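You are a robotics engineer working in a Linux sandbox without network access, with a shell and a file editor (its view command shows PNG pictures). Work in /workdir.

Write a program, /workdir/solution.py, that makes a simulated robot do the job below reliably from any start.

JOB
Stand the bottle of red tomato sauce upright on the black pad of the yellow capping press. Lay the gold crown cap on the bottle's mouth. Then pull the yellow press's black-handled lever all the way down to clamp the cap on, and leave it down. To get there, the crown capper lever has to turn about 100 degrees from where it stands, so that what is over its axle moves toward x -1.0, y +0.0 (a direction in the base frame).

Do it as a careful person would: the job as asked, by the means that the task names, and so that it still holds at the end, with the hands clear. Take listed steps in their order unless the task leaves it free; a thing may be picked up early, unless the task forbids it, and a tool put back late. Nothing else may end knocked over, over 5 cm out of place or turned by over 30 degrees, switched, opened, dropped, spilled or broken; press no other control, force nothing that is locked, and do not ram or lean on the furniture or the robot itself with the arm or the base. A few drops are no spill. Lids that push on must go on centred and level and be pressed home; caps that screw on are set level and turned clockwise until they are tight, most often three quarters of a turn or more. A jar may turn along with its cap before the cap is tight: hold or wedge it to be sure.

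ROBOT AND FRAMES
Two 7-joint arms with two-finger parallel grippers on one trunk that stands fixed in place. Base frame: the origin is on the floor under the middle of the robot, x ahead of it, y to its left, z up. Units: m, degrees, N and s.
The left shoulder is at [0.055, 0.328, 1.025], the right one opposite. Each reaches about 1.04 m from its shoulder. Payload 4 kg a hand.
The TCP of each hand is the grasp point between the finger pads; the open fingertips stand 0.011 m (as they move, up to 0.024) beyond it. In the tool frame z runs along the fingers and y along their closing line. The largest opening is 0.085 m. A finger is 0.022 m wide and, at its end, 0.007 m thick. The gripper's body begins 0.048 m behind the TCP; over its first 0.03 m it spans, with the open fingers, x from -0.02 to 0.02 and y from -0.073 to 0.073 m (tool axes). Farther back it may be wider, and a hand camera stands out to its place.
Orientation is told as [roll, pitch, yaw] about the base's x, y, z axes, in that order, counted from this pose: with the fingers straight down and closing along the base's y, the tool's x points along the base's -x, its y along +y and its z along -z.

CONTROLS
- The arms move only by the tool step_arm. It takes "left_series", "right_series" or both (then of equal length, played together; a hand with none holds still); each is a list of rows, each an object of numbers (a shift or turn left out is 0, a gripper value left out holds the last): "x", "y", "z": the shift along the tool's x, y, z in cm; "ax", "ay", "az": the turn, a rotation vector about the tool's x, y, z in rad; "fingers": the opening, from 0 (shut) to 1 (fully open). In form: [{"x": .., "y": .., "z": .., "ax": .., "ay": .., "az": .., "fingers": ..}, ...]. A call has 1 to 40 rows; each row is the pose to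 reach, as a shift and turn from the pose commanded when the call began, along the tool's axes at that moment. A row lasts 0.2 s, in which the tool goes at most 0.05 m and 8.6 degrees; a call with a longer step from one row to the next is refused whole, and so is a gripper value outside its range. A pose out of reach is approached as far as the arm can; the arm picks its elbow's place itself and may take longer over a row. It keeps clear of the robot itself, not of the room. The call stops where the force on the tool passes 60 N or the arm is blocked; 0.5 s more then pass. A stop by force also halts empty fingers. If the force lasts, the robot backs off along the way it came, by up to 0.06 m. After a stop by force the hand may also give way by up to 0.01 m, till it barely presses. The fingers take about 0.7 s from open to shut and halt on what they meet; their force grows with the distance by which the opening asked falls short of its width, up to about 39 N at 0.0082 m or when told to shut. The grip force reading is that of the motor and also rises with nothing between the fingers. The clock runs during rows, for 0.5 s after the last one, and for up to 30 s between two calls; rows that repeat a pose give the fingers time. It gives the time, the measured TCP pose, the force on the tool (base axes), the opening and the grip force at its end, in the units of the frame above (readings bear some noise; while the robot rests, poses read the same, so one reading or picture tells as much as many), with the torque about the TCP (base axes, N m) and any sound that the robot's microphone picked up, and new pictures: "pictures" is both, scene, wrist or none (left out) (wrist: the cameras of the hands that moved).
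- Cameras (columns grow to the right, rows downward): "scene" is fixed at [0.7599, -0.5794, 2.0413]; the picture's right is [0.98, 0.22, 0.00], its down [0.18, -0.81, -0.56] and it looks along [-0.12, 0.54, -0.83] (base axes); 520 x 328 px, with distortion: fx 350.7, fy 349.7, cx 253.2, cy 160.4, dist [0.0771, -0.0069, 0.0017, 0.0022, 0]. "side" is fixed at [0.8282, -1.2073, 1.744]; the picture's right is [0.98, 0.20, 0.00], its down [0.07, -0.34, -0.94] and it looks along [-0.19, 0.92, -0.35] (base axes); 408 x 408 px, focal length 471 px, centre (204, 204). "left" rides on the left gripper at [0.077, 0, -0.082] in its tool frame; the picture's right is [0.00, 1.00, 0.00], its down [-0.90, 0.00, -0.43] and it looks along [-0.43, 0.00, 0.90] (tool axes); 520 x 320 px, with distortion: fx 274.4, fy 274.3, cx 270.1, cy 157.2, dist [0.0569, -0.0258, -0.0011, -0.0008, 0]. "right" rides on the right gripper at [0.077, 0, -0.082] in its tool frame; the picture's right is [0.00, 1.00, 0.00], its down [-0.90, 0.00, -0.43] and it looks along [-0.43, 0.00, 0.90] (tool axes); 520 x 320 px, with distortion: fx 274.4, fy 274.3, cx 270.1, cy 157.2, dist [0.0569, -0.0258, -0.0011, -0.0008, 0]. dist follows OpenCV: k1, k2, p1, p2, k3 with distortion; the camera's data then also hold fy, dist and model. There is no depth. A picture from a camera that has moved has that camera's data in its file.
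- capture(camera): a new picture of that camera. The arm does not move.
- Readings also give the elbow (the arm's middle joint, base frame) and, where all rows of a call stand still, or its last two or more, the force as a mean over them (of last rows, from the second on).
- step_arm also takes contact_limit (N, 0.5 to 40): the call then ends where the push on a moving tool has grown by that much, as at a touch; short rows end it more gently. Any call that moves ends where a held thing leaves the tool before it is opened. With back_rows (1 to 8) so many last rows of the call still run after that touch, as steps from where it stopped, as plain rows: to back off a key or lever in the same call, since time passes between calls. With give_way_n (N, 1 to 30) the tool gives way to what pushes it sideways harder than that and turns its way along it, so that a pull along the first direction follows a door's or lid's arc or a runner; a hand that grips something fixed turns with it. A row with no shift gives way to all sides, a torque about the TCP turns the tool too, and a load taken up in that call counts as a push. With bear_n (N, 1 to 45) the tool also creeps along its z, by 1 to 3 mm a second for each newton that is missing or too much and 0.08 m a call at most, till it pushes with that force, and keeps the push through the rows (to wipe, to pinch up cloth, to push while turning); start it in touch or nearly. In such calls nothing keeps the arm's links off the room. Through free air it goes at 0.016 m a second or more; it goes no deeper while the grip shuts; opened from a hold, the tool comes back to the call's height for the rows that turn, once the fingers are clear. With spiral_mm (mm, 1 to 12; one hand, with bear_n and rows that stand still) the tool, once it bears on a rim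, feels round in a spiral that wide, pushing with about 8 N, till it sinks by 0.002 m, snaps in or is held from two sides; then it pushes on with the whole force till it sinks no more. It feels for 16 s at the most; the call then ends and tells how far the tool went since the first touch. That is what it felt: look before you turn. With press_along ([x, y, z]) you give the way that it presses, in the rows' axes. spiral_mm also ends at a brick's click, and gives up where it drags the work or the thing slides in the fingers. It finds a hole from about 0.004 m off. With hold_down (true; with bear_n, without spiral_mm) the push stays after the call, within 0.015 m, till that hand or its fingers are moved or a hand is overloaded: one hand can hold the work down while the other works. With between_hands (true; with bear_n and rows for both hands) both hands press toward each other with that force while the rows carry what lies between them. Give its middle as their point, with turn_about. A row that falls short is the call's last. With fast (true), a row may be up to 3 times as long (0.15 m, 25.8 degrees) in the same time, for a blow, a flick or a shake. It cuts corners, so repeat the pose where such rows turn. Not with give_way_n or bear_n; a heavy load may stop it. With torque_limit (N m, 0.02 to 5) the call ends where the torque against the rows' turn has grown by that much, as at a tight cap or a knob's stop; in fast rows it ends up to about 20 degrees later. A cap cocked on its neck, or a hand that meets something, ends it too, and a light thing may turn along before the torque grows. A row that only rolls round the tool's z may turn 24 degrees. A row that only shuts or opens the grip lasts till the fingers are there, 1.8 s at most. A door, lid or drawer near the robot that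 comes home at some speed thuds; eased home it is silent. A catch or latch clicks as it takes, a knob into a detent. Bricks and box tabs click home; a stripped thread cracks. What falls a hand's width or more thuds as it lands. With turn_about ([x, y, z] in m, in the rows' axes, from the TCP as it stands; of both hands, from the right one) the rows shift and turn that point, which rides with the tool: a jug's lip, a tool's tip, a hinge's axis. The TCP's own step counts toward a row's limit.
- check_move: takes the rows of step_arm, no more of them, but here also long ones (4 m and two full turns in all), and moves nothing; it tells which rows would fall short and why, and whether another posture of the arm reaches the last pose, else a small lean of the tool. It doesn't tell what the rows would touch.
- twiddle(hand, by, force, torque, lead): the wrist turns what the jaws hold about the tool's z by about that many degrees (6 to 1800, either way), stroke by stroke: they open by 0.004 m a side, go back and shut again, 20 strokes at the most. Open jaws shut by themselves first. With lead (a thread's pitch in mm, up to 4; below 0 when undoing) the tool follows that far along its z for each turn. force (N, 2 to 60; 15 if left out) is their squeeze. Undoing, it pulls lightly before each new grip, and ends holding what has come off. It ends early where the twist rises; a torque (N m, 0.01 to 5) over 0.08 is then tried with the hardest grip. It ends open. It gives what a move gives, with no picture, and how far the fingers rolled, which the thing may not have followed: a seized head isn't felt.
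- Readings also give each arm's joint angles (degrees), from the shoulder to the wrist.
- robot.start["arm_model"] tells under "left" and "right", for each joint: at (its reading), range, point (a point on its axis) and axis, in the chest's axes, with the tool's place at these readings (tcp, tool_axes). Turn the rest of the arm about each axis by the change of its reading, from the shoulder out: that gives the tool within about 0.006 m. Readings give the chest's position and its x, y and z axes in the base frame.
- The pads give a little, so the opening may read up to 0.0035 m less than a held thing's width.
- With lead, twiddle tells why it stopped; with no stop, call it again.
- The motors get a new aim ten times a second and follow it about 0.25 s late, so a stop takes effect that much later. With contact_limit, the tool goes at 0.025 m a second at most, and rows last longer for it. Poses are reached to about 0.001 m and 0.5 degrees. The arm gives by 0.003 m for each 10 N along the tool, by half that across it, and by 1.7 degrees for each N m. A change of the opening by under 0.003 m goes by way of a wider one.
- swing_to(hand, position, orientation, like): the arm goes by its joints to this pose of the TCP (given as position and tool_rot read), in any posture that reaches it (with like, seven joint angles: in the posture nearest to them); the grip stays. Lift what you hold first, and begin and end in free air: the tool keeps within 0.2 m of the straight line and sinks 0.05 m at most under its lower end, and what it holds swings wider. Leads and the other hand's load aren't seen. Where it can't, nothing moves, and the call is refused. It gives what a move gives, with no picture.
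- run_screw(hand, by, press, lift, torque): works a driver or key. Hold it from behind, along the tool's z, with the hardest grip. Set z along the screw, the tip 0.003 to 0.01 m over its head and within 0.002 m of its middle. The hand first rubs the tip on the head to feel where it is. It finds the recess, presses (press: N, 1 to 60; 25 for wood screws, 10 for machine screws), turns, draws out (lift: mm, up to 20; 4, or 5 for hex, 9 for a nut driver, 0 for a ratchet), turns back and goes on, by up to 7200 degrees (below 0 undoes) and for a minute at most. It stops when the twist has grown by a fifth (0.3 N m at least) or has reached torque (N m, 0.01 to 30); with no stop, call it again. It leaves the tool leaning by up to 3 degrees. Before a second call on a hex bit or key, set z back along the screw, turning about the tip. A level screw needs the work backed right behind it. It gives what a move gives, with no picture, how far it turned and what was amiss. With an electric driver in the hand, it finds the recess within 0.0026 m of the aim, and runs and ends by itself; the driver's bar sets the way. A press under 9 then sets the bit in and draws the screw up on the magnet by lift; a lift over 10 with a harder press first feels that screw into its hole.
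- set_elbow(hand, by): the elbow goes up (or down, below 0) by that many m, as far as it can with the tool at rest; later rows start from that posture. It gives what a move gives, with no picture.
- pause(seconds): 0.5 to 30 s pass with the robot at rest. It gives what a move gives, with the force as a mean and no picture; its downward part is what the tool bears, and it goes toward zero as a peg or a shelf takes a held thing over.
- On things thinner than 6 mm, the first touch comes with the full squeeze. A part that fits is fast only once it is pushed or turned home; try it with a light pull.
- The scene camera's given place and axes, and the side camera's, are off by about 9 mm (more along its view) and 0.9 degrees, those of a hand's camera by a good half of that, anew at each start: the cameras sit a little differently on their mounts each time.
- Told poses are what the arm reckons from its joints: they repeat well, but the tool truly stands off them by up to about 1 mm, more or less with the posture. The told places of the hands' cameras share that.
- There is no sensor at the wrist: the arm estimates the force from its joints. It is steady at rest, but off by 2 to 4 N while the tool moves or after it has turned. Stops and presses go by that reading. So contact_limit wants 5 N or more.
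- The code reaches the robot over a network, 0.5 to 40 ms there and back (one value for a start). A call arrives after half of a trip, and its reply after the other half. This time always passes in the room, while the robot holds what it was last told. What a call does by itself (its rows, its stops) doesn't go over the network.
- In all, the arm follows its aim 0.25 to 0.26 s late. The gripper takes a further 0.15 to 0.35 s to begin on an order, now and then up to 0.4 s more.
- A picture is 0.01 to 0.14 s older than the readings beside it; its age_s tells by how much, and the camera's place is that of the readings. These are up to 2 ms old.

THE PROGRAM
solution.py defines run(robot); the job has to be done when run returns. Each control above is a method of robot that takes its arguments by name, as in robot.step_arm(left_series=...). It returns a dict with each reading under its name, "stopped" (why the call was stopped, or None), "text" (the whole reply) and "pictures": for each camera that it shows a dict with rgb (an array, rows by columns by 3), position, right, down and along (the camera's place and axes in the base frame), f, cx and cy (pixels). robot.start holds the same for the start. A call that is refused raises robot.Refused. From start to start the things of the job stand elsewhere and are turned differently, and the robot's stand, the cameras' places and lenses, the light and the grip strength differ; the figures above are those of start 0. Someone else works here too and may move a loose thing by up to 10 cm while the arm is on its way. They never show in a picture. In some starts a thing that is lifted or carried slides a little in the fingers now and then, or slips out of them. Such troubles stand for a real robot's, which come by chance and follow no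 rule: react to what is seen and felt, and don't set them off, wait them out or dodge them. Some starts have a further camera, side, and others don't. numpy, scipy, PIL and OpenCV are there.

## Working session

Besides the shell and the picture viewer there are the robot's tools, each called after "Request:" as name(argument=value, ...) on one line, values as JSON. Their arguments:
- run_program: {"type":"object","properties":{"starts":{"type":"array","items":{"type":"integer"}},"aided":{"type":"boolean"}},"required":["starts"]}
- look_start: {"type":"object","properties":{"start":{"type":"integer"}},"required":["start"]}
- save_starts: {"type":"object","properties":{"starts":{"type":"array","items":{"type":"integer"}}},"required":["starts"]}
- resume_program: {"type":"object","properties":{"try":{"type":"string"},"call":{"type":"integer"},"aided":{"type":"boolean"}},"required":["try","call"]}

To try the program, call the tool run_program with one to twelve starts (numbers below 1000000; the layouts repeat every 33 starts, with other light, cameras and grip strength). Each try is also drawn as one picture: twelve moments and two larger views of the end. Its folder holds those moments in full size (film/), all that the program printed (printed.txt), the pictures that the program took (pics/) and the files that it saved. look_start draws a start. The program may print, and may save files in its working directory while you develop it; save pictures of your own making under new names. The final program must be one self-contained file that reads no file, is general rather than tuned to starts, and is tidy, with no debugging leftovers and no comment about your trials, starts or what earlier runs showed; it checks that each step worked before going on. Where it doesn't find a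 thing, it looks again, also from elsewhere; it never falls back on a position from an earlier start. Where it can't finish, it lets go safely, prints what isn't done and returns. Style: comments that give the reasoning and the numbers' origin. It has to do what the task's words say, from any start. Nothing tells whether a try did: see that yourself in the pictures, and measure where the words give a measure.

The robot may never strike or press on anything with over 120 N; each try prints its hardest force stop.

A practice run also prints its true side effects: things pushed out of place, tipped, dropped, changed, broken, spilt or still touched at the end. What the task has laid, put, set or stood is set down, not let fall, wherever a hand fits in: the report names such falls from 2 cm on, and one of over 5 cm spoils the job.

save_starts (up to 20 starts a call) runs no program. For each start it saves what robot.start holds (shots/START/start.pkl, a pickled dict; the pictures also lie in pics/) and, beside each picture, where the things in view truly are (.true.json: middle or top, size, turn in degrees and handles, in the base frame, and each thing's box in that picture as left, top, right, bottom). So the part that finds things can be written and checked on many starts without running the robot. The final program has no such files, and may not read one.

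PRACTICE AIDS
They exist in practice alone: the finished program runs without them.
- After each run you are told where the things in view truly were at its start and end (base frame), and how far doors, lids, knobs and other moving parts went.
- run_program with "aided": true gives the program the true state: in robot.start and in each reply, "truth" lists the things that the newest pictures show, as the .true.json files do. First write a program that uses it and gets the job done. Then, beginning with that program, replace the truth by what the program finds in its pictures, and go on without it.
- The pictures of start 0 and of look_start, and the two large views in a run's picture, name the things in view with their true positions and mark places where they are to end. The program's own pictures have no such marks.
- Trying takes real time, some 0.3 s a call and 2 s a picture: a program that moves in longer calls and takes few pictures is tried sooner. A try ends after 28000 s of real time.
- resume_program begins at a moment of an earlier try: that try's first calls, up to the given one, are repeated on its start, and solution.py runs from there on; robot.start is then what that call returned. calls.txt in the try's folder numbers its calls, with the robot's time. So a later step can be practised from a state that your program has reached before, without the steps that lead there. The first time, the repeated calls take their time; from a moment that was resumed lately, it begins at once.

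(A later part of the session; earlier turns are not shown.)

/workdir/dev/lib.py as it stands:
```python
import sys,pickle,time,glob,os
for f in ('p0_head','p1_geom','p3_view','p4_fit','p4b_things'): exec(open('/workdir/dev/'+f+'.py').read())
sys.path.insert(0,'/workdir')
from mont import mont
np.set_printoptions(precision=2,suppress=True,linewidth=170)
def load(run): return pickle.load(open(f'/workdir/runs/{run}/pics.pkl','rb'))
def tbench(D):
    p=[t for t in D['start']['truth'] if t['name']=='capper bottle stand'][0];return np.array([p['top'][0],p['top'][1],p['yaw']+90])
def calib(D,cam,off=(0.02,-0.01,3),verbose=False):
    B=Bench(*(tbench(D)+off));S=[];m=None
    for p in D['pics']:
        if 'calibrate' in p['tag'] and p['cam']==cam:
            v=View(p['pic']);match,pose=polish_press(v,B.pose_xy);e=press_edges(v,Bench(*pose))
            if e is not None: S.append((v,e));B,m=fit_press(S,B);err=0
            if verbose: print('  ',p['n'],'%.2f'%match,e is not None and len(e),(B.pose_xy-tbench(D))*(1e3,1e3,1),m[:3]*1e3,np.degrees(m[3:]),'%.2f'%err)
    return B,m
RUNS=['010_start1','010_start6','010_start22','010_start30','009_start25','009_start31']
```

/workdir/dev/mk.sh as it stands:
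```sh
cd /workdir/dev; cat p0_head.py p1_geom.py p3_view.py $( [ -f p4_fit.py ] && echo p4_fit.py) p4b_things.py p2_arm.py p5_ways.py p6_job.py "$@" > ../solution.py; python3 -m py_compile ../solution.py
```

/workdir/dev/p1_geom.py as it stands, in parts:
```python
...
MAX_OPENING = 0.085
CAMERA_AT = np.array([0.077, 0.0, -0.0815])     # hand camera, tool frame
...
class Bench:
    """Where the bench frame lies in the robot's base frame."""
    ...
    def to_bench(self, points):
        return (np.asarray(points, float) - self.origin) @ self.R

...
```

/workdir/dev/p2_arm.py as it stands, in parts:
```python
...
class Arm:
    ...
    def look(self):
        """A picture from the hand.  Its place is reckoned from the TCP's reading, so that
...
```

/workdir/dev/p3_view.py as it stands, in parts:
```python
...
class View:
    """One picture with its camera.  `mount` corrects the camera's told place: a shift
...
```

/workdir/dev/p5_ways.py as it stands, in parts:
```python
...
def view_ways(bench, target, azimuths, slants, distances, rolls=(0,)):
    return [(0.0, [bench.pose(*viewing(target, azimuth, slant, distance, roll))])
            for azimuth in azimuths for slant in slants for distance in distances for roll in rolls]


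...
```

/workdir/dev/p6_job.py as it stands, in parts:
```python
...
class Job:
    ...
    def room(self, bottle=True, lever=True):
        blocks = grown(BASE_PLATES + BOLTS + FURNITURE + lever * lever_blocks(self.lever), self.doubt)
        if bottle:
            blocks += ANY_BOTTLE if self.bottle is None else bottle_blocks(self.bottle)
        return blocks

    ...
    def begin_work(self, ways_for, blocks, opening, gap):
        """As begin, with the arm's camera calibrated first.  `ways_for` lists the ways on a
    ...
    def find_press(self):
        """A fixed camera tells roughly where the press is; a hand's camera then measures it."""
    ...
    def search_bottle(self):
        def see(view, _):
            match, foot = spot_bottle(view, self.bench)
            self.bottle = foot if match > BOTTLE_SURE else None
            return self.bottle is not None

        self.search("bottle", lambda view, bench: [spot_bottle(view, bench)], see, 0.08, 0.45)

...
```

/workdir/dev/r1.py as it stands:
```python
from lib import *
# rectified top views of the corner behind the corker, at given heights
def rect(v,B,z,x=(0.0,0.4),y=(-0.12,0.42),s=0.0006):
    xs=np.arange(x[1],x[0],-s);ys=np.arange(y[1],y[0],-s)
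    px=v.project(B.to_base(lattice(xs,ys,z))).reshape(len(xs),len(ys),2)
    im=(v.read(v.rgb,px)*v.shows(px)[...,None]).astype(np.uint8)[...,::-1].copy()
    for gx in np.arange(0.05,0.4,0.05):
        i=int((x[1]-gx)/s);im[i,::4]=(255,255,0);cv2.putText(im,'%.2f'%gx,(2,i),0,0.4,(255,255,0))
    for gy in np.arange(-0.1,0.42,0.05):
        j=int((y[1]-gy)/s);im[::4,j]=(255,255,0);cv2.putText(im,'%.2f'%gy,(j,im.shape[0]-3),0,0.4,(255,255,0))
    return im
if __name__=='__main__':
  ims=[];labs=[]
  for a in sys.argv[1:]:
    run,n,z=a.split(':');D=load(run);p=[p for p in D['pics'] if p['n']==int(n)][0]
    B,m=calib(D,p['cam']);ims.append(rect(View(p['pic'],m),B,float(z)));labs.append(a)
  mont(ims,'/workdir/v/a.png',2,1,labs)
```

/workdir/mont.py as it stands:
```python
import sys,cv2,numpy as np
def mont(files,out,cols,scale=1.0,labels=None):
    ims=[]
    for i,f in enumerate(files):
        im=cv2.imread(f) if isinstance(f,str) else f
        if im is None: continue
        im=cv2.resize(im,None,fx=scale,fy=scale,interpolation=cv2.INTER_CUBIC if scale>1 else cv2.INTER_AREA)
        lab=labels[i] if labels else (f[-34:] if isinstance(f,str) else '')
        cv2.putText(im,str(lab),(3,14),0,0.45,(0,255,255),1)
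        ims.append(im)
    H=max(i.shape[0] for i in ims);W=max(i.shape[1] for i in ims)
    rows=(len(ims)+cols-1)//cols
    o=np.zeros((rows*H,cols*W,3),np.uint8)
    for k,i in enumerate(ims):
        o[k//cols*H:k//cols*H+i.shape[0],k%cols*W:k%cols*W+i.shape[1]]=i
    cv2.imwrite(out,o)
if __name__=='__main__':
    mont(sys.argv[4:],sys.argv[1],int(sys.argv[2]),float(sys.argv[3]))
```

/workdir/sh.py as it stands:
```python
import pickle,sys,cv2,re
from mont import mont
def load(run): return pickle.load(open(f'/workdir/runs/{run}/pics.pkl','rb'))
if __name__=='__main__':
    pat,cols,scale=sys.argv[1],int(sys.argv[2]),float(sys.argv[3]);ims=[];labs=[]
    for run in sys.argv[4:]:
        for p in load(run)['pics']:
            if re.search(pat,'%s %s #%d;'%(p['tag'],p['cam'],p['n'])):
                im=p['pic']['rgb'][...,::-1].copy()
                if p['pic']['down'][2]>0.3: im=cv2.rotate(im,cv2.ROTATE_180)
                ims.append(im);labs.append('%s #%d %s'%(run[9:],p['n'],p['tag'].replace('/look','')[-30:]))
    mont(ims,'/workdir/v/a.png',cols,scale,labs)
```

```bash
cd /workdir/dev; grep calibrate ../runs/017_start22/detail.txt; cat > x_survey.py <<'EOF'

def survey(self):
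    self.find_press();self.search_bottle()
    for tg,az,sl,d in(((0.2,0.15,0.03),(0,),(5,12,20),(0.2,0.24,0.28)),((0.2,0.1,0.03),(-10,0,10),(70,76),(0.26,0.3)),((0.2,-0.05,0.03),(0,20,40),(10,20,30),(0.24,0.3)),((0.2,-0.08,0.03),(60,75,90),(70,76),(0.26,)),
              ((0.2,0.3,0.08),(20,30,40),(70,80),(0.3,0.34)),((0.2,-0.5,0.1),(-30,0,-60),(5,15),(0.28,)),((0.2,-0.5,0.08),(0,-15),(80,88),(0.3,)),((0.2,-0.5,0.08),(-75,-60),(80,88),(0.3,))):
        g=self.begin_work(lambda b:view_ways(b,np.array(tg),az,sl,d,(0,180,90,270)),self.room(),MAX_OPENING,0.015)
        print(tg,g and self.bench.to_bench(g[0].look().position).round(2))
_Job.run=survey
EOF
sh mk.sh dev_log.py dev_run.py x_survey.py
```

```text
#19 t=30 calibrate left True [ 0.7 -0.2 -0.1] (1.0s)
#21 t=30 calibrate left True [ 0.7 -0.2 -0.1] (0.0s)
#42 t=65 calibrate left True [-0.2  0.2 -0.3] (1.9s)
#48 t=76 calibrate left True [-0.2  0.2 -0.3] (0.0s)
#51 t=79 calibrate left True [-0.2  0.2 -0.3] (0.0s)
```

Request:
run_program(starts=[22], aided=true)

```text
start 22: the program ran to its end; ended at 245 s after 142 calls; force stops 0; side effects: none; picture: runs/018_start22/film.png
truly, at the start (base frame, m): sauce bottle middle [0.632, -0.193, 0.97], turned 99.0 degrees; capper bottle stand top [0.736, 0.16, 0.87], turned -90.0 degrees; crown cap middle [0.934, 0.392, 0.863], turned 179.0 degrees; first sauce bottle mouth top [0.632, -0.193, 1.08], turned 99.0 degrees; crown capper lever middle [0.79, 0.116, 1.407], turned to 0.0 degrees (shut 0.0, open 105.0); brass weight middle [0.686, -0.3, 0.891], turned -90.0 degrees; brass weight middle [0.686, -0.37, 0.883], turned -90.0 degrees; brass weight middle [0.686, -0.425, 0.878], turned -90.0 degrees; crown capper ram middle [0.736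, 0.16, 1.243], slid to 0.0 (shut 0.0, open 0.088); brass weight middle [0.686, -0.47, 0.874], turned -90.0 degrees; brass weight middle [0.686, -0.51, 0.871], turned -90.0 degrees
truly, at the end (base frame, m): sauce bottle middle [0.632, -0.193, 0.97], turned 99.0 degrees; capper bottle stand top [0.736, 0.16, 0.87], turned -90.0 degrees; crown cap middle [0.934, 0.392, 0.863], turned 179.0 degrees; first sauce bottle mouth top [0.632, -0.193, 1.08], turned 99.0 degrees; crown capper lever middle [0.79, 0.116, 1.407], turned to 0.0 degrees (shut 0.0, open 105.0); brass weight middle [0.686, -0.3, 0.891], turned -90.0 degrees; brass weight middle [0.686, -0.37, 0.883], turned -90.0 degrees; brass weight middle [0.686, -0.425, 0.878], turned -90.0 degrees; crown capper ram middle [0.736, 0.16, 1.243], slid to 0.0 (shut 0.0, open 0.088); brass weight middle [0.686, -0.47, 0.874], turned -90.0 degrees; brass weight middle [0.686, -0.51, 0.871], turned -90.0 degrees
truly, parts that move: crown capper lever turns from 0 (shut) to 105 (open) degrees: 0 at the start, 0 to 0 on the way, 0 at the end; crown capper ram slides from 0 (shut) to 88 (open) mm: 0 at the start, 0 to 0 on the way, 0 at the end; bottle corker ram slides from 0 (shut) to 100 (open) mm: 0 at the start, 0 to 0 on the way, 0 at the end; bottling bench cap drawer slides from 0 (shut) to 234 (open) mm: 0 at the start, 0 to 0 on the way, 0 at the end; left balance pan slides from 0 (shut) to 20 (open) mm: 0 at the start, 0 to 0 on the way, 0 at the end; wine tap turns from 0 (shut) to 90 (open) degrees: 0 at the start, 0 to 0 on the way, 0 at the end; balance beam turns from 0 (shut) to 8 (open) degrees: 0 at the start, 0 to 0 on the way, 0 at the end; right balance pan slides from 0 (shut) to 20 (open) mm: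 0 at the start, 0 to 0 on the way, 0 at the end
(0.2, 0.15, 0.03) [0.13 0.15 0.21]
(0.2, 0.1, 0.03) [-0.08  0.15  0.1 ]
(0.2, -0.05, 0.03) [ 0.06 -0.1   0.29]
(0.2, -0.08, 0.03) [ 0.07 -0.3   0.09]
   REFUSED swing_to survey/begin_work/begin/swing/swing it found no way there; nothing moved
   REFUSED swing_to survey/begin_work/begin/swing/swing it found no way there; nothing moved
   REFUSED swing_to survey/begin_work/begin/swing/swing it found no way there; nothing moved
   REFUSED swing_to survey/begin_work/begin/swing/swing it found no way there; nothing moved
(0.2, 0.3, 0.08) [-0.08  0.14  0.2 ]
(0.2, -0.5, 0.1) [ 0.12 -0.5   0.37]
(0.2, -0.5, 0.08) [-0.1  -0.5   0.09]
(0.2, -0.5, 0.08) [ 0.12 -0.21  0.13]
calls 142 cpu 10
```

```bash
cd /workdir; python3 sh.py 'survey/look' 4 0.9 017_start22 018_start22
```

```text
(no output)
```

View /workdir/v/a.png

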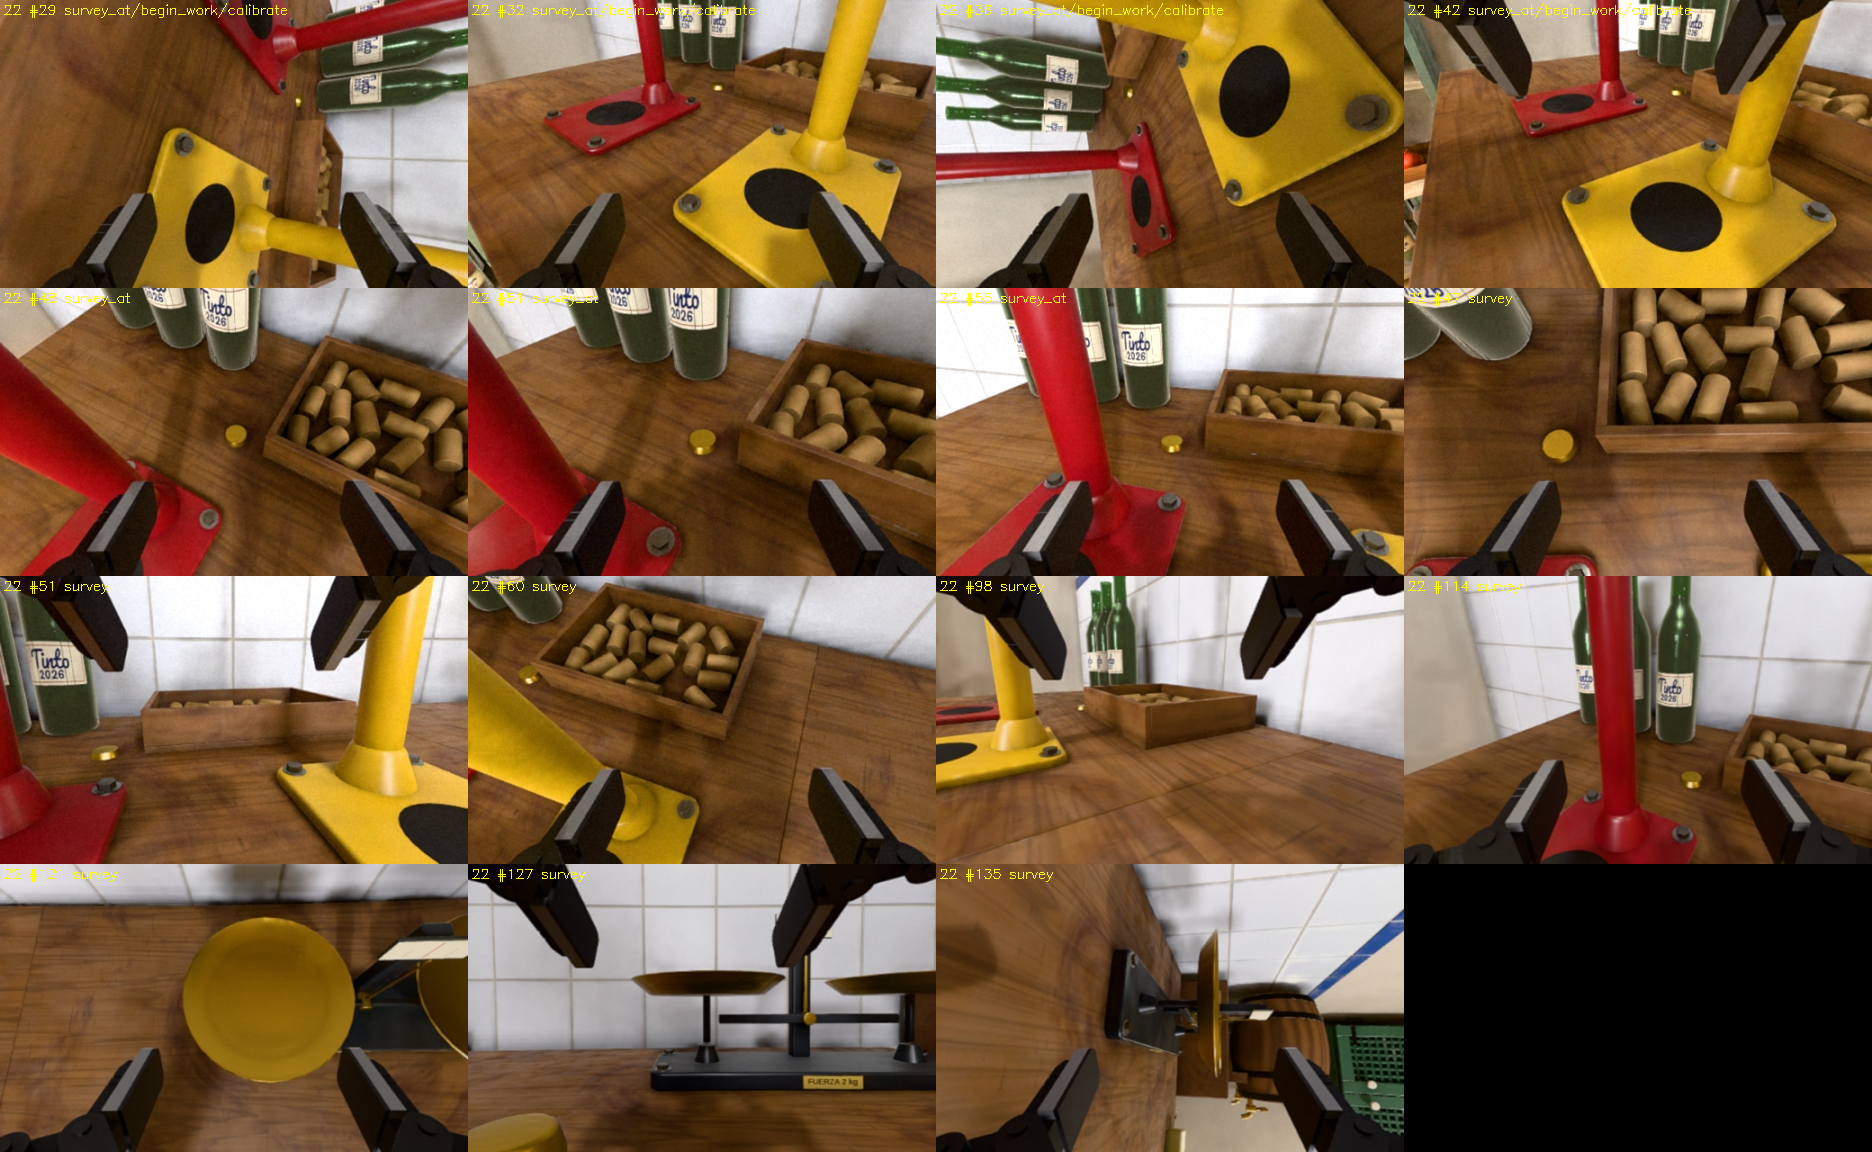

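```bash
cd /workdir/dev; cat > r2.py <<'EOF'
from r1 import *
s,c=np.sin(np.radians(25.5)),np.cos(np.radians(25.5));Rc=np.array([[0,-c,-s],[1,0,0],[0,-s,c]])
def tview(p):
    q=dict(p['pic']);q['position']=p['pose'][0]+p['pose'][1]@CAMERA_AT;q['right'],q['down'],q['along']=(p['pose'][1]@Rc).T
    return View(q,p['mount']),Bench(*p['bench'])
def get(run,n): return tview([p for p in load(run)['pics'] if p['n']==n][0])
if __name__=='__main__':
  ims=[];labs=[]
  for a in sys.argv[1:]:
    run,n,z=a.split(':');v,B=get(run,int(n));ims.append(rect(v,B,float(z),x=(0.1,0.4),y=(-0.1,0.5),s=0.00065));labs.append(a)
  mont(ims,'/workdir/v/a.png',2,1,labs)
EOF
python3 r2.py 018_start22:47:0 018_start22:47:0.05 017_start22:48:0 017_start22:51:0 018_start22:60:0 018_start22:60:0.05
```

```text
Traceback (most recent call last):
  File "/workdir/dev/r2.py", line 10, in <module>
    run,n,z=a.split(':');v,B=get(run,int(n));ims.append(rect(v,B,float(z),x=(0.1,0.4),y=(-0.1,0.5),s=0.00065));labs.append(a)
                                                        ~~~~^^^^^^^^^^^^^^^^^^^^^^^^^^^^^^^^^^^^^^^^^^^^^^^^^
  File "/workdir/dev/r1.py", line 8, in rect
    i=int((x[1]-gx)/s);im[i,::4]=(255,255,0);cv2.putText(im,'%.2f'%gx,(2,i),0,0.4,(255,255,0))
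                       ~~^^^^^^^
IndexError: index 538 is out of bounds for axis 0 with size 462
```

View /workdir/v/a.png

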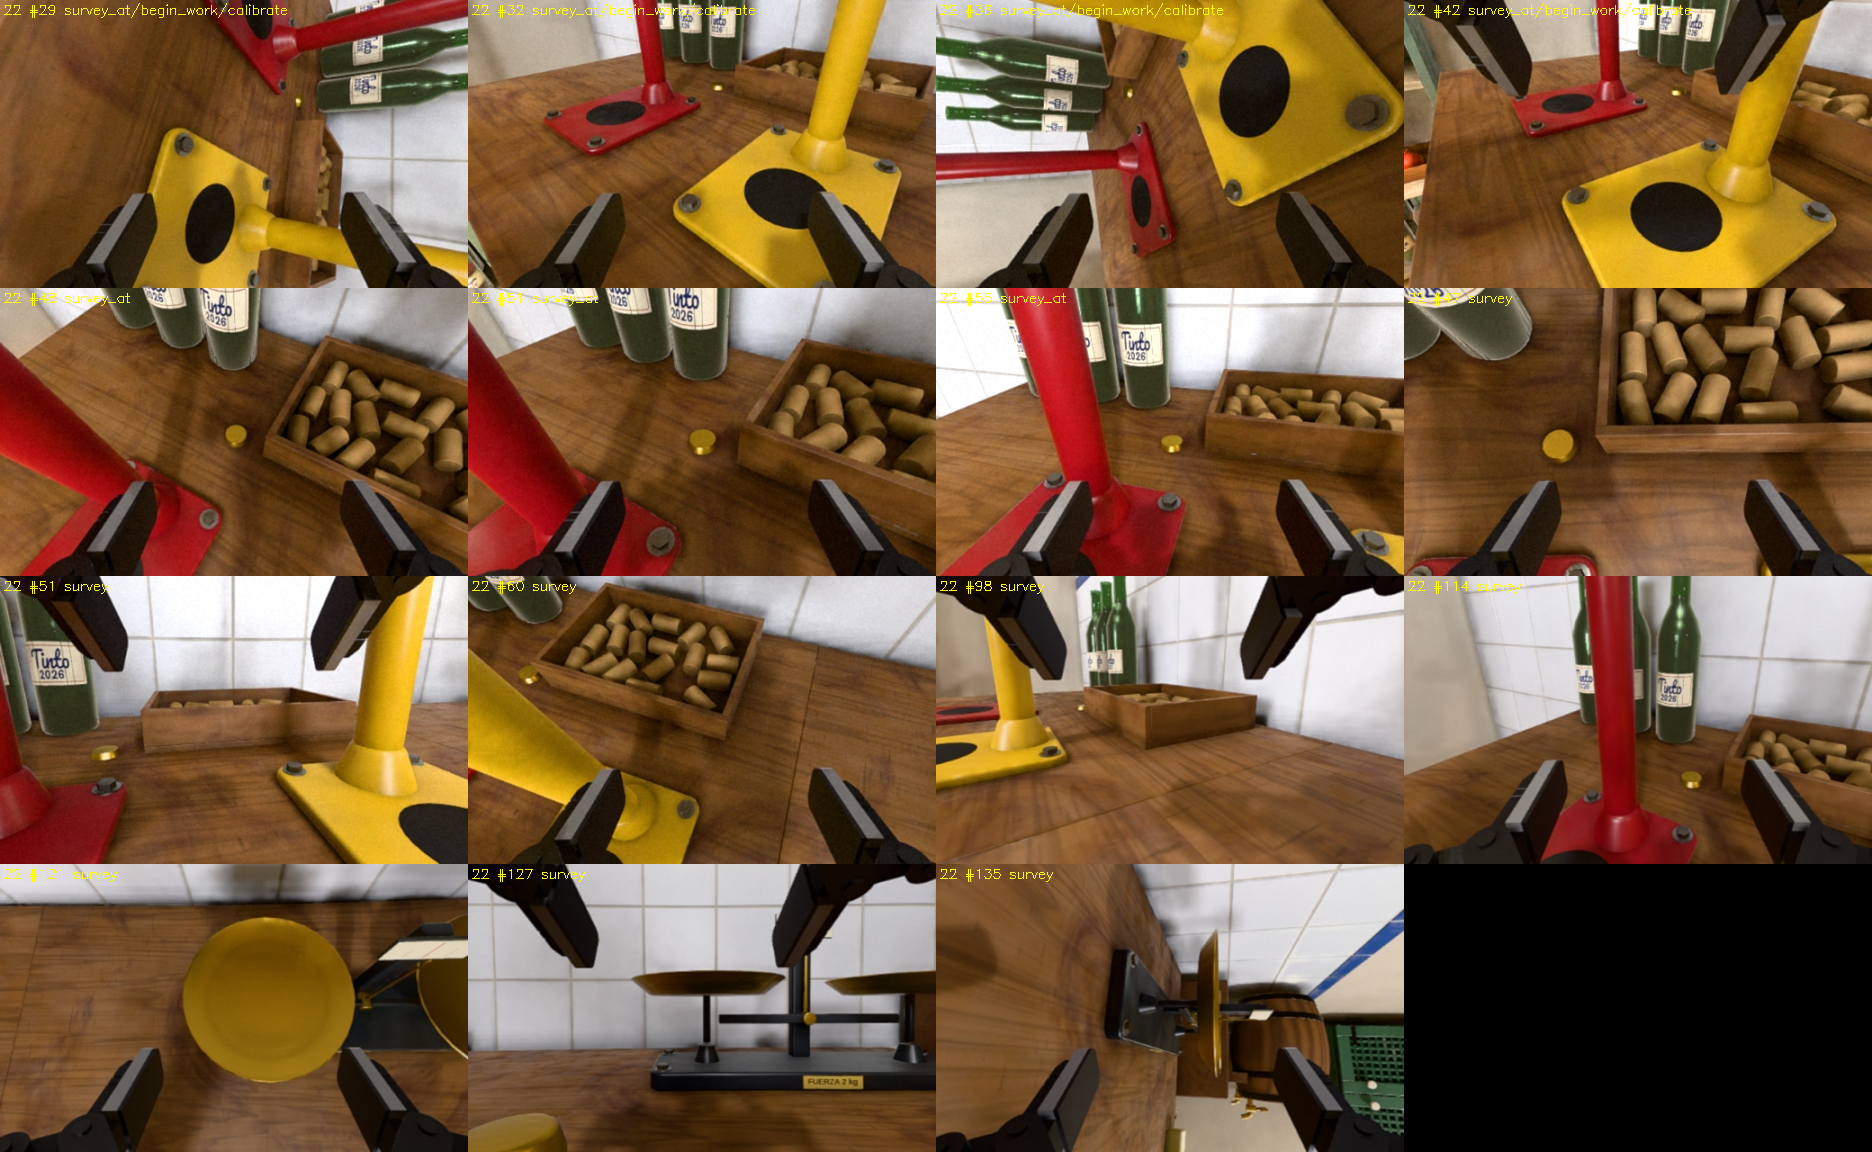

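```bash
cd /workdir/dev; wc -l p*.py; cat mk.sh; cat p0_head.py p1_geom.py
```

```text
    9 p0_head.py
  294 p1_geom.py
  248 p2_arm.py
  140 p3_view.py
   81 p4_fit.py
  169 p4b_things.py
  197 p5_ways.py
  548 p6_job.py
 1686 total
cd /workdir/dev; cat p0_head.py p1_geom.py p3_view.py $( [ -f p4_fit.py ] && echo p4_fit.py) p4b_things.py p2_arm.py p5_ways.py p6_job.py "$@" > ../solution.py; python3 -m py_compile ../solution.py
"""Cap a bottle of tomato sauce with the yellow bench press."""
import warnings

import cv2
import numpy as np
from scipy import ndimage
from scipy.optimize import least_squares
from scipy.spatial.transform import Rotation

# ------------------------------------------------------------------ measures
# Lengths are in metres.  The "bench frame" has its origin on the bench top under
# the middle of the yellow press's pad, x toward the press's column and z up.
BENCH_Z = 0.86            # bench top over the floor
PAD_TOP, PAD_R = 0.010, 0.035
CORKER_Y = 0.26           # the red corker stands beside the press, on a like base plate
COLUMN_X, COLUMN_R = 0.075, 0.016              # of both
BOTTLE_R, BOTTLE_H, NECK_R = 0.031, 0.220, 0.014
SAUCE_PROFILE = [(0.0258, 0.007), (0.0274, 0.011), (0.0274, 0.130), (0.0243, 0.141), (0.018, 0.1538)]
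CAP_R, CAP_TOP_R, CAP_H = 0.0158, 0.0131, 0.006
LEVER_PIVOT = np.array([0.022, -0.044, 0.392])
LEVER_LEAN = 11.5         # degrees by which the raised lever leans toward the wall
LEVER_DOWN = 103.3        # degrees from raised to where the bell sits on a clamped cap
HANDLE_AT, HANDLE_R = 0.245, 0.015             # its thickest part: from the axle, radius
MAX_OPENING = 0.085
CAMERA_AT = np.array([0.077, 0.0, -0.0815])     # hand camera, tool frame
CAMERA_LEAN = 25.5        # degrees between its line of sight and the fingers
MOUNT_SPREAD = np.repeat([0.005, 0.008], 3)    # how far it may sit off its told place: m, rad
UP = np.array([0.0, 0.0, 1.0])
TOOL_DOWN = np.diag([-1.0, 1.0, -1.0])         # tool axes at roll = pitch = yaw = 0


class GiveUp(Exception):
    """The job can't be finished safely; the text says why."""


# ------------------------------------------------------------------ geometry
def unit(v):
    return v / np.linalg.norm(v, axis=-1, keepdims=True)


def turn(rotvec):
    return Rotation.from_rotvec(rotvec).as_matrix()


def turn_z(degrees):
    return turn([0.0, 0.0, np.radians(degrees)])


def rotvec_of(R):
    """Rotation vectors of a stack of matrices (turns well below 180 degrees)."""
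    v = 0.5 * np.stack([R[..., 2, 1] - R[..., 1, 2], R[..., 0, 2] - R[..., 2, 0],
                        R[..., 1, 0] - R[..., 0, 1]], -1)
    s = np.linalg.norm(v, axis=-1, keepdims=True)
    c = 0.5 * (np.trace(R, axis1=-2, axis2=-1)[..., None] - 1.0)
    return v * np.arctan2(s, c) / np.maximum(s, 1e-12)


def heading(v):
    return np.degrees(np.arctan2(v[1], v[0]))


def level(azimuth):
    return np.array([np.cos(np.radians(azimuth)), np.sin(np.radians(azimuth)), 0.0])


def wrap(degrees):
    return (degrees + 180.0) % 360.0 - 180.0


def leaning(azimuth, tilt):
    """Tool axes with the fingers leaning from straight down toward `azimuth` by
    `tilt` degrees, the closing line level and the camera underneath."""
    return turn_z(azimuth) @ turn([0.0, -np.radians(tilt), 0.0]) @ TOOL_DOWN


def viewing(target, azimuth, slant, distance, roll=0.0):
    """Tool pose whose camera looks at `target` from `distance`, toward `azimuth`
    and `slant` degrees off straight down, rolled about its line of sight."""
    sight = leaning(azimuth, slant)[:, 2]
    R = turn(np.radians(roll) * sight) @ leaning(azimuth, slant - CAMERA_LEAN)
    return target - distance * sight - R @ CAMERA_AT, R


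def angle_between(R, S):
    return np.degrees(np.arccos(np.clip((np.sum(R * S) - 1.0) / 2, -1.0, 1.0)))


def steps_between(a, b, step, degrees):
    """How many steps of at most these sizes lead from pose a to pose b."""
    need = max(np.linalg.norm(b[0] - a[0]) / step, angle_between(a[1], b[1]) / degrees, 1.0)
    return int(np.ceil(need))


def between(a, b, count):
    """`count` poses on the straight way from pose a (left out) to pose b."""
    share = np.arange(1, count + 1)[:, None] / count
    spin = Rotation.from_matrix(a[1].T @ b[1]).as_rotvec()
    return list(zip(a[0] + share * (b[0] - a[0]), a[1] @ turn(share * spin)))


def through(stations, step, degrees):
    """Poses in short steps along straight ways from station to station, the first left out."""
    return [pose for a, b in zip(stations, stations[1:])
            for pose in between(a, b, steps_between(a, b, step, degrees))]


class Bench:
    """Where the bench frame lies in the robot's base frame."""

    def __init__(self, x, y, yaw):
        self.origin = np.array([x, y, BENCH_Z])
        self.pose_xy = np.array([x, y, yaw])
        self.R = turn_z(yaw)

    def to_base(self, points):
        return np.asarray(points, float) @ self.R.T + self.origin

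    def to_bench(self, points):
        return (np.asarray(points, float) - self.origin) @ self.R

    def pose(self, point, R, tool_point=(0.0, 0.0, 0.0)):
        """The TCP's pose that puts a point of the tool at `point`, with tool axes R."""
        return self.to_base(point - R @ tool_point), self.R @ R


def lever_direction(angle):
    """Along the lever, in the bench frame, when it has been pulled by `angle`."""
    a = np.radians(LEVER_LEAN - angle)
    return np.array([np.sin(a), 0.0, np.cos(a)])


# ------------------------------------------------------------------ kinematics
class Chain:
    """One arm's kinematics, from the arm model; works on stacks of postures."""

    def __init__(self, model, chest, chest_axes):
        A, chest = np.array(chest_axes, float).T, np.array(chest, float)
        self.q0 = np.radians(model["at"])
        self.low, self.high = np.radians(model["range"]).T
        self.points = np.array(model["point"]) @ A.T + chest
        self.axes = unit(np.array(model["axis"]) @ A.T)
        self.tcp = A @ np.array(model["tcp"]) + chest
        self.tool = Rotation.from_matrix(A @ np.array(model["tool_axes"]).T).as_matrix()
        self.cross = np.array([np.cross(np.eye(3), a) for a in self.axes])

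    def forward(self, q):
        """TCP, tool axes, and a point on and the direction of each joint's axis."""
        n = len(q)
        R, t = np.broadcast_to(np.eye(3), (n, 3, 3)), np.zeros((n, 3))
        points, axes = np.empty((n, 7, 3)), np.empty((n, 7, 3))
        for i, K in enumerate(self.cross):
            points[:, i] = R @ self.points[i] + t
            axes[:, i] = R @ self.axes[i]
            a = (q[:, i] - self.q0[i])[:, None, None]
            R = R @ (np.eye(3) + np.sin(a) * K + (1.0 - np.cos(a)) * (K @ K))
            t = points[:, i] - R @ self.points[i]
        return R @ self.tcp + t, R @ self.tool, points, axes

    def solve(self, q, position, R, rounds, damping=0.01, centring=0.0):
        """Least-motion steps toward the poses, which is also how the arm itself
        follows rows.  `centring` spends the spare freedom on leaving the joints'
        ends.  Gives the postures and how far each misses (m, with 0.2 m a radian)."""
        q = q.copy()
        middle, half = (self.high + self.low) / 2, (self.high - self.low) / 2
        for k in range(rounds + 1):
            p, Rq, points, axes = self.forward(q)
            error = np.concatenate([position - p, 0.2 * rotvec_of(R @ Rq.swapaxes(1, 2))], 1)
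            if k == rounds:
                return q, np.linalg.norm(error, axis=1)
            Jt = np.concatenate([np.cross(axes, p[:, None] - points), 0.2 * axes], 2)
            J = Jt.swapaxes(1, 2)
            drift = -centring * ((q - middle) / half) ** 7 * (k < rounds - 3)
            rest = error[..., None] - J @ drift[..., None]
            step = drift + (Jt @ np.linalg.solve(J @ Jt + damping ** 2 * np.eye(6), rest))[..., 0]
            step /= np.maximum(1.0, np.abs(step).max(1, keepdims=True) / 0.5)
            q = np.clip(q + step, self.low, self.high)

    def slack(self, q):
        """Degrees left to the nearest joint's end."""
        return np.degrees(np.minimum(q - self.low, self.high - q).min(-1))


def arm_balls(points):
    """Balls (centres, radii) that cover the links from the shoulder to the flange."""
    #        from, to joint, share of the way, radius
    layout = [(1, 2, 0.4, 0.06), (1, 2, 0.8, 0.06), (2, 3, 0.2, 0.055), (2, 3, 0.6, 0.06),
              (2, 3, 1.0, 0.07), (3, 4, 0.35, 0.06), (3, 4, 0.7, 0.05), (4, 5, 0.0, 0.045),
              (4, 5, 0.5, 0.05), (4, 5, 1.0, 0.06), (5, 6, 0.3, 0.052), (5, 6, 0.55, 0.044),
              (5, 6, 0.8, 0.042)]
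    a, b, share, radius = np.array(layout).T
    a, b = a.astype(int), b.astype(int)
    return points[:, a] + (points[:, b] - points[:, a]) * share[:, None], radius


def hand_balls(opening):
    """Rows (x, y, z, radius) in the tool frame that cover the hand but for its finger
    pads; the outline is measured on pictures taken by the other hand."""
    gap = opening / 2
    balls = [(0, 0, -0.064, 0.020), (0, 0, -0.092, 0.028), (0, 0, -0.122, 0.040),
             (0, 0, -0.150, 0.040), (0.082, 0, -0.100, 0.020), (0.052, 0, -0.116, 0.010)]
    for side in (-1, 1):
        balls += [(0, side * (gap + 0.010), -0.018, 0.014),
                  (0, side * (0.022 + 0.8 * gap), -0.040, 0.019),
                  (0, side * (0.038 + 0.4 * gap), -0.060, 0.019),
                  (0, side * 0.052, -0.078, 0.019), (0, side * 0.025, -0.072, 0.022),
                  (0.064, side * 0.030, -0.155, 0.021)]
        balls += [(-0.044, side * 0.010, z, 0.014) for z in (-0.094, -0.111)]
    return np.array(balls + [(0.064, 0, -0.155, 0.021)])


def fingertip(opening):
    """How far the fingertips stand beyond the TCP: they swing forward as they shut."""
    return np.interp(opening, [0.0, 0.03, 0.045, 0.06, 0.075, 0.085],
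                     [0.0243, 0.0235, 0.0218, 0.0190, 0.0148, 0.011])


def pad_balls(opening):
    """The same for the pads, 0.022 wide and 0.007 thick."""
    tip = fingertip(opening) - 0.0035
    return np.array([(x, side * (opening / 2 + 0.0035), tip - back, 0.0037)
                     for side in (-1, 1) for x in (-0.0075, 0.0075) for back in (0, 0.012)])


# ------------------------------------------------------------------ obstacles
def block(x, y, z, radius=0.0):
    """A box from spans along x, y, z, grown by `radius` in x and y only."""
    spans = np.array([np.broadcast_to(np.array(s, float), 2) for s in (x, y, z)])
    return np.r_[spans.mean(1), np.ptp(spans, axis=1) / 2, radius]


def block_distance(points, blocks):
    """Distance from each point to the nearest block (negative inside)."""
    x, y, z = (np.ascontiguousarray(points[..., i], np.float32) for i in range(3))
    nearest = np.full(x.shape, 9.0, np.float32)
    for cx, cy, cz, hx, hy, hz, radius in np.asarray(blocks, np.float32):
        dx, dy, dz = np.abs(x - cx) - hx, np.abs(y - cy) - hy, np.abs(z - cz) - hz
        flat = (np.sqrt(np.maximum(dx, 0) ** 2 + np.maximum(dy, 0) ** 2)
                + np.minimum(np.maximum(dx, dy), 0) - radius)
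        d = (np.sqrt(np.maximum(flat, 0) ** 2 + np.maximum(dz, 0) ** 2)
             + np.minimum(np.maximum(flat, dz), 0))
        np.minimum(nearest, d, out=nearest)
    return nearest


# Keep-out shapes in the bench frame, measured on pictures rectified to the bench.
BENCH_TOP = [block((-0.2, 0.39), (-0.9, 0.58), (-0.3, 0.0))]
BASE_PLATES = [block((-0.064, 0.100), (y - 0.059, y + 0.059), (0, PAD_TOP), 0.01)
               for y in (0, CORKER_Y)]
BOLTS = [block(x, y + side * 0.055, (0, 0.016), 0.008)
         for x in (-0.06, 0.095) for y in (0, CORKER_Y) for side in (-1, 1)]
FURNITURE = [
    block(COLUMN_X, 0, (0, 0.37), COLUMN_R + 0.001),                          # press: column
    block(COLUMN_X, 0, (0, 0.04), 0.025),                                     # its foot
    block((-0.015, 0.09), (-0.016, 0.016), (0.361, 0.423), 0.007),           # head
    block(0, 0, (0.314, 0.342), 0.020), block(0, 0, (0.34, 0.525), 0.011),    # bell, ram
    block((0.002, 0.042), (-0.055, 0), (0.372, 0.412)),                       # lever's hub
    block(COLUMN_X, CORKER_Y, (0, 0.52), COLUMN_R + 0.001),                   # corker: column
    block(COLUMN_X, CORKER_Y, (0, 0.04), 0.025),                              # its foot
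    block((-0.02, 0.09), (0.24, 0.28), (0.30, 0.37), 0.008),                  # funnel
    block((-0.02, 0.09), (0.21, 0.28), (0.49, 0.58), 0.008),                  # head
    block(0, 0.26, (0.42, 0.68), 0.012),                                      # ram
    block((0.02, 0.09), 0.216, (0.55, 0.86), 0.018),                          # lever
    block((0.185, 0.37), (-0.08, 0.195), (0, 0.055)),                         # tray of corks
    block(0.205, (0.30, 0.49), (0, 0.33), 0.042),                             # wine bottles
    block(0.2, (-0.775, -0.525), (0, 0.125), 0.1),                            # scales
    block(0.2, -0.65, (0, 0.22), 0.05),                                       # their pointer
    block(-0.05, (-0.72, -0.46), (0, 0.065), 0.025),                          # their weights
    block((-0.12, 0.0), (-0.88, -0.76), (0, 0.045)),                          # soap
    block((0.385, 2), (-3, 3), (-1, 2)),                                      # wall
    block((0.15, 0.4), (-0.9, 0.6), (0.78, 1.2)),                             # shelf on it
    block((-3, 0.4), (0.68, 2), (-1, 2)),                                     # pantry shelves
    block((-0.25, 0.4), (-2, -0.9), (-1, 0.0)),                               # barrel's stand
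    block((-0.1, 0.4), (-2, -0.92), (0, 0.65)),                               # barrel
]
# The robot's plate, mast and head, in the base frame.
TRUNK = [block((-0.08, 0.2), (-0.48, 0.48), (0.6, 0.745)), block(-0.03, 0, (0.7, 1.52), 0.035),
         block((-0.11, 0.09), (-0.11, 0.11), (1.48, 1.63))]
# All the room that the bottle may take up, body and neck, till it is found.
ANY_BOTTLE = [block((-0.2, 0.39), (-0.6, 0.5), (0, 0.17)),
              block((-0.185, 0.39), (-0.6, 0.5), (0, PAD_TOP + BOTTLE_H))]


def grown(blocks, by):
    return [b + by * np.array([0, 0, 0, 0, 0, 1, 1]) for b in blocks]


def bottle_blocks(foot, spare=0.0):
    """The bottle, with `spare` more all round."""
    x, y, z = foot
    return [block(x, y, (z, z + 0.165), BOTTLE_R + spare),
            block(x, y, (z, z + BOTTLE_H + 0.004), NECK_R + 0.002 + spare)]


def lever_blocks(angle, reach=0.285):
    """The lever as a string of small blocks; its handle begins 0.18 from the axle."""
    blocks = []
    for r in np.arange(0.04, reach - 0.009, 0.026):
        x, y, z = LEVER_PIVOT + r * lever_direction(angle)
        size = 0.014 if r > 0.17 else 0.010
        blocks.append(block(x, y, (z - size, z + size), size))
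    return blocks
```

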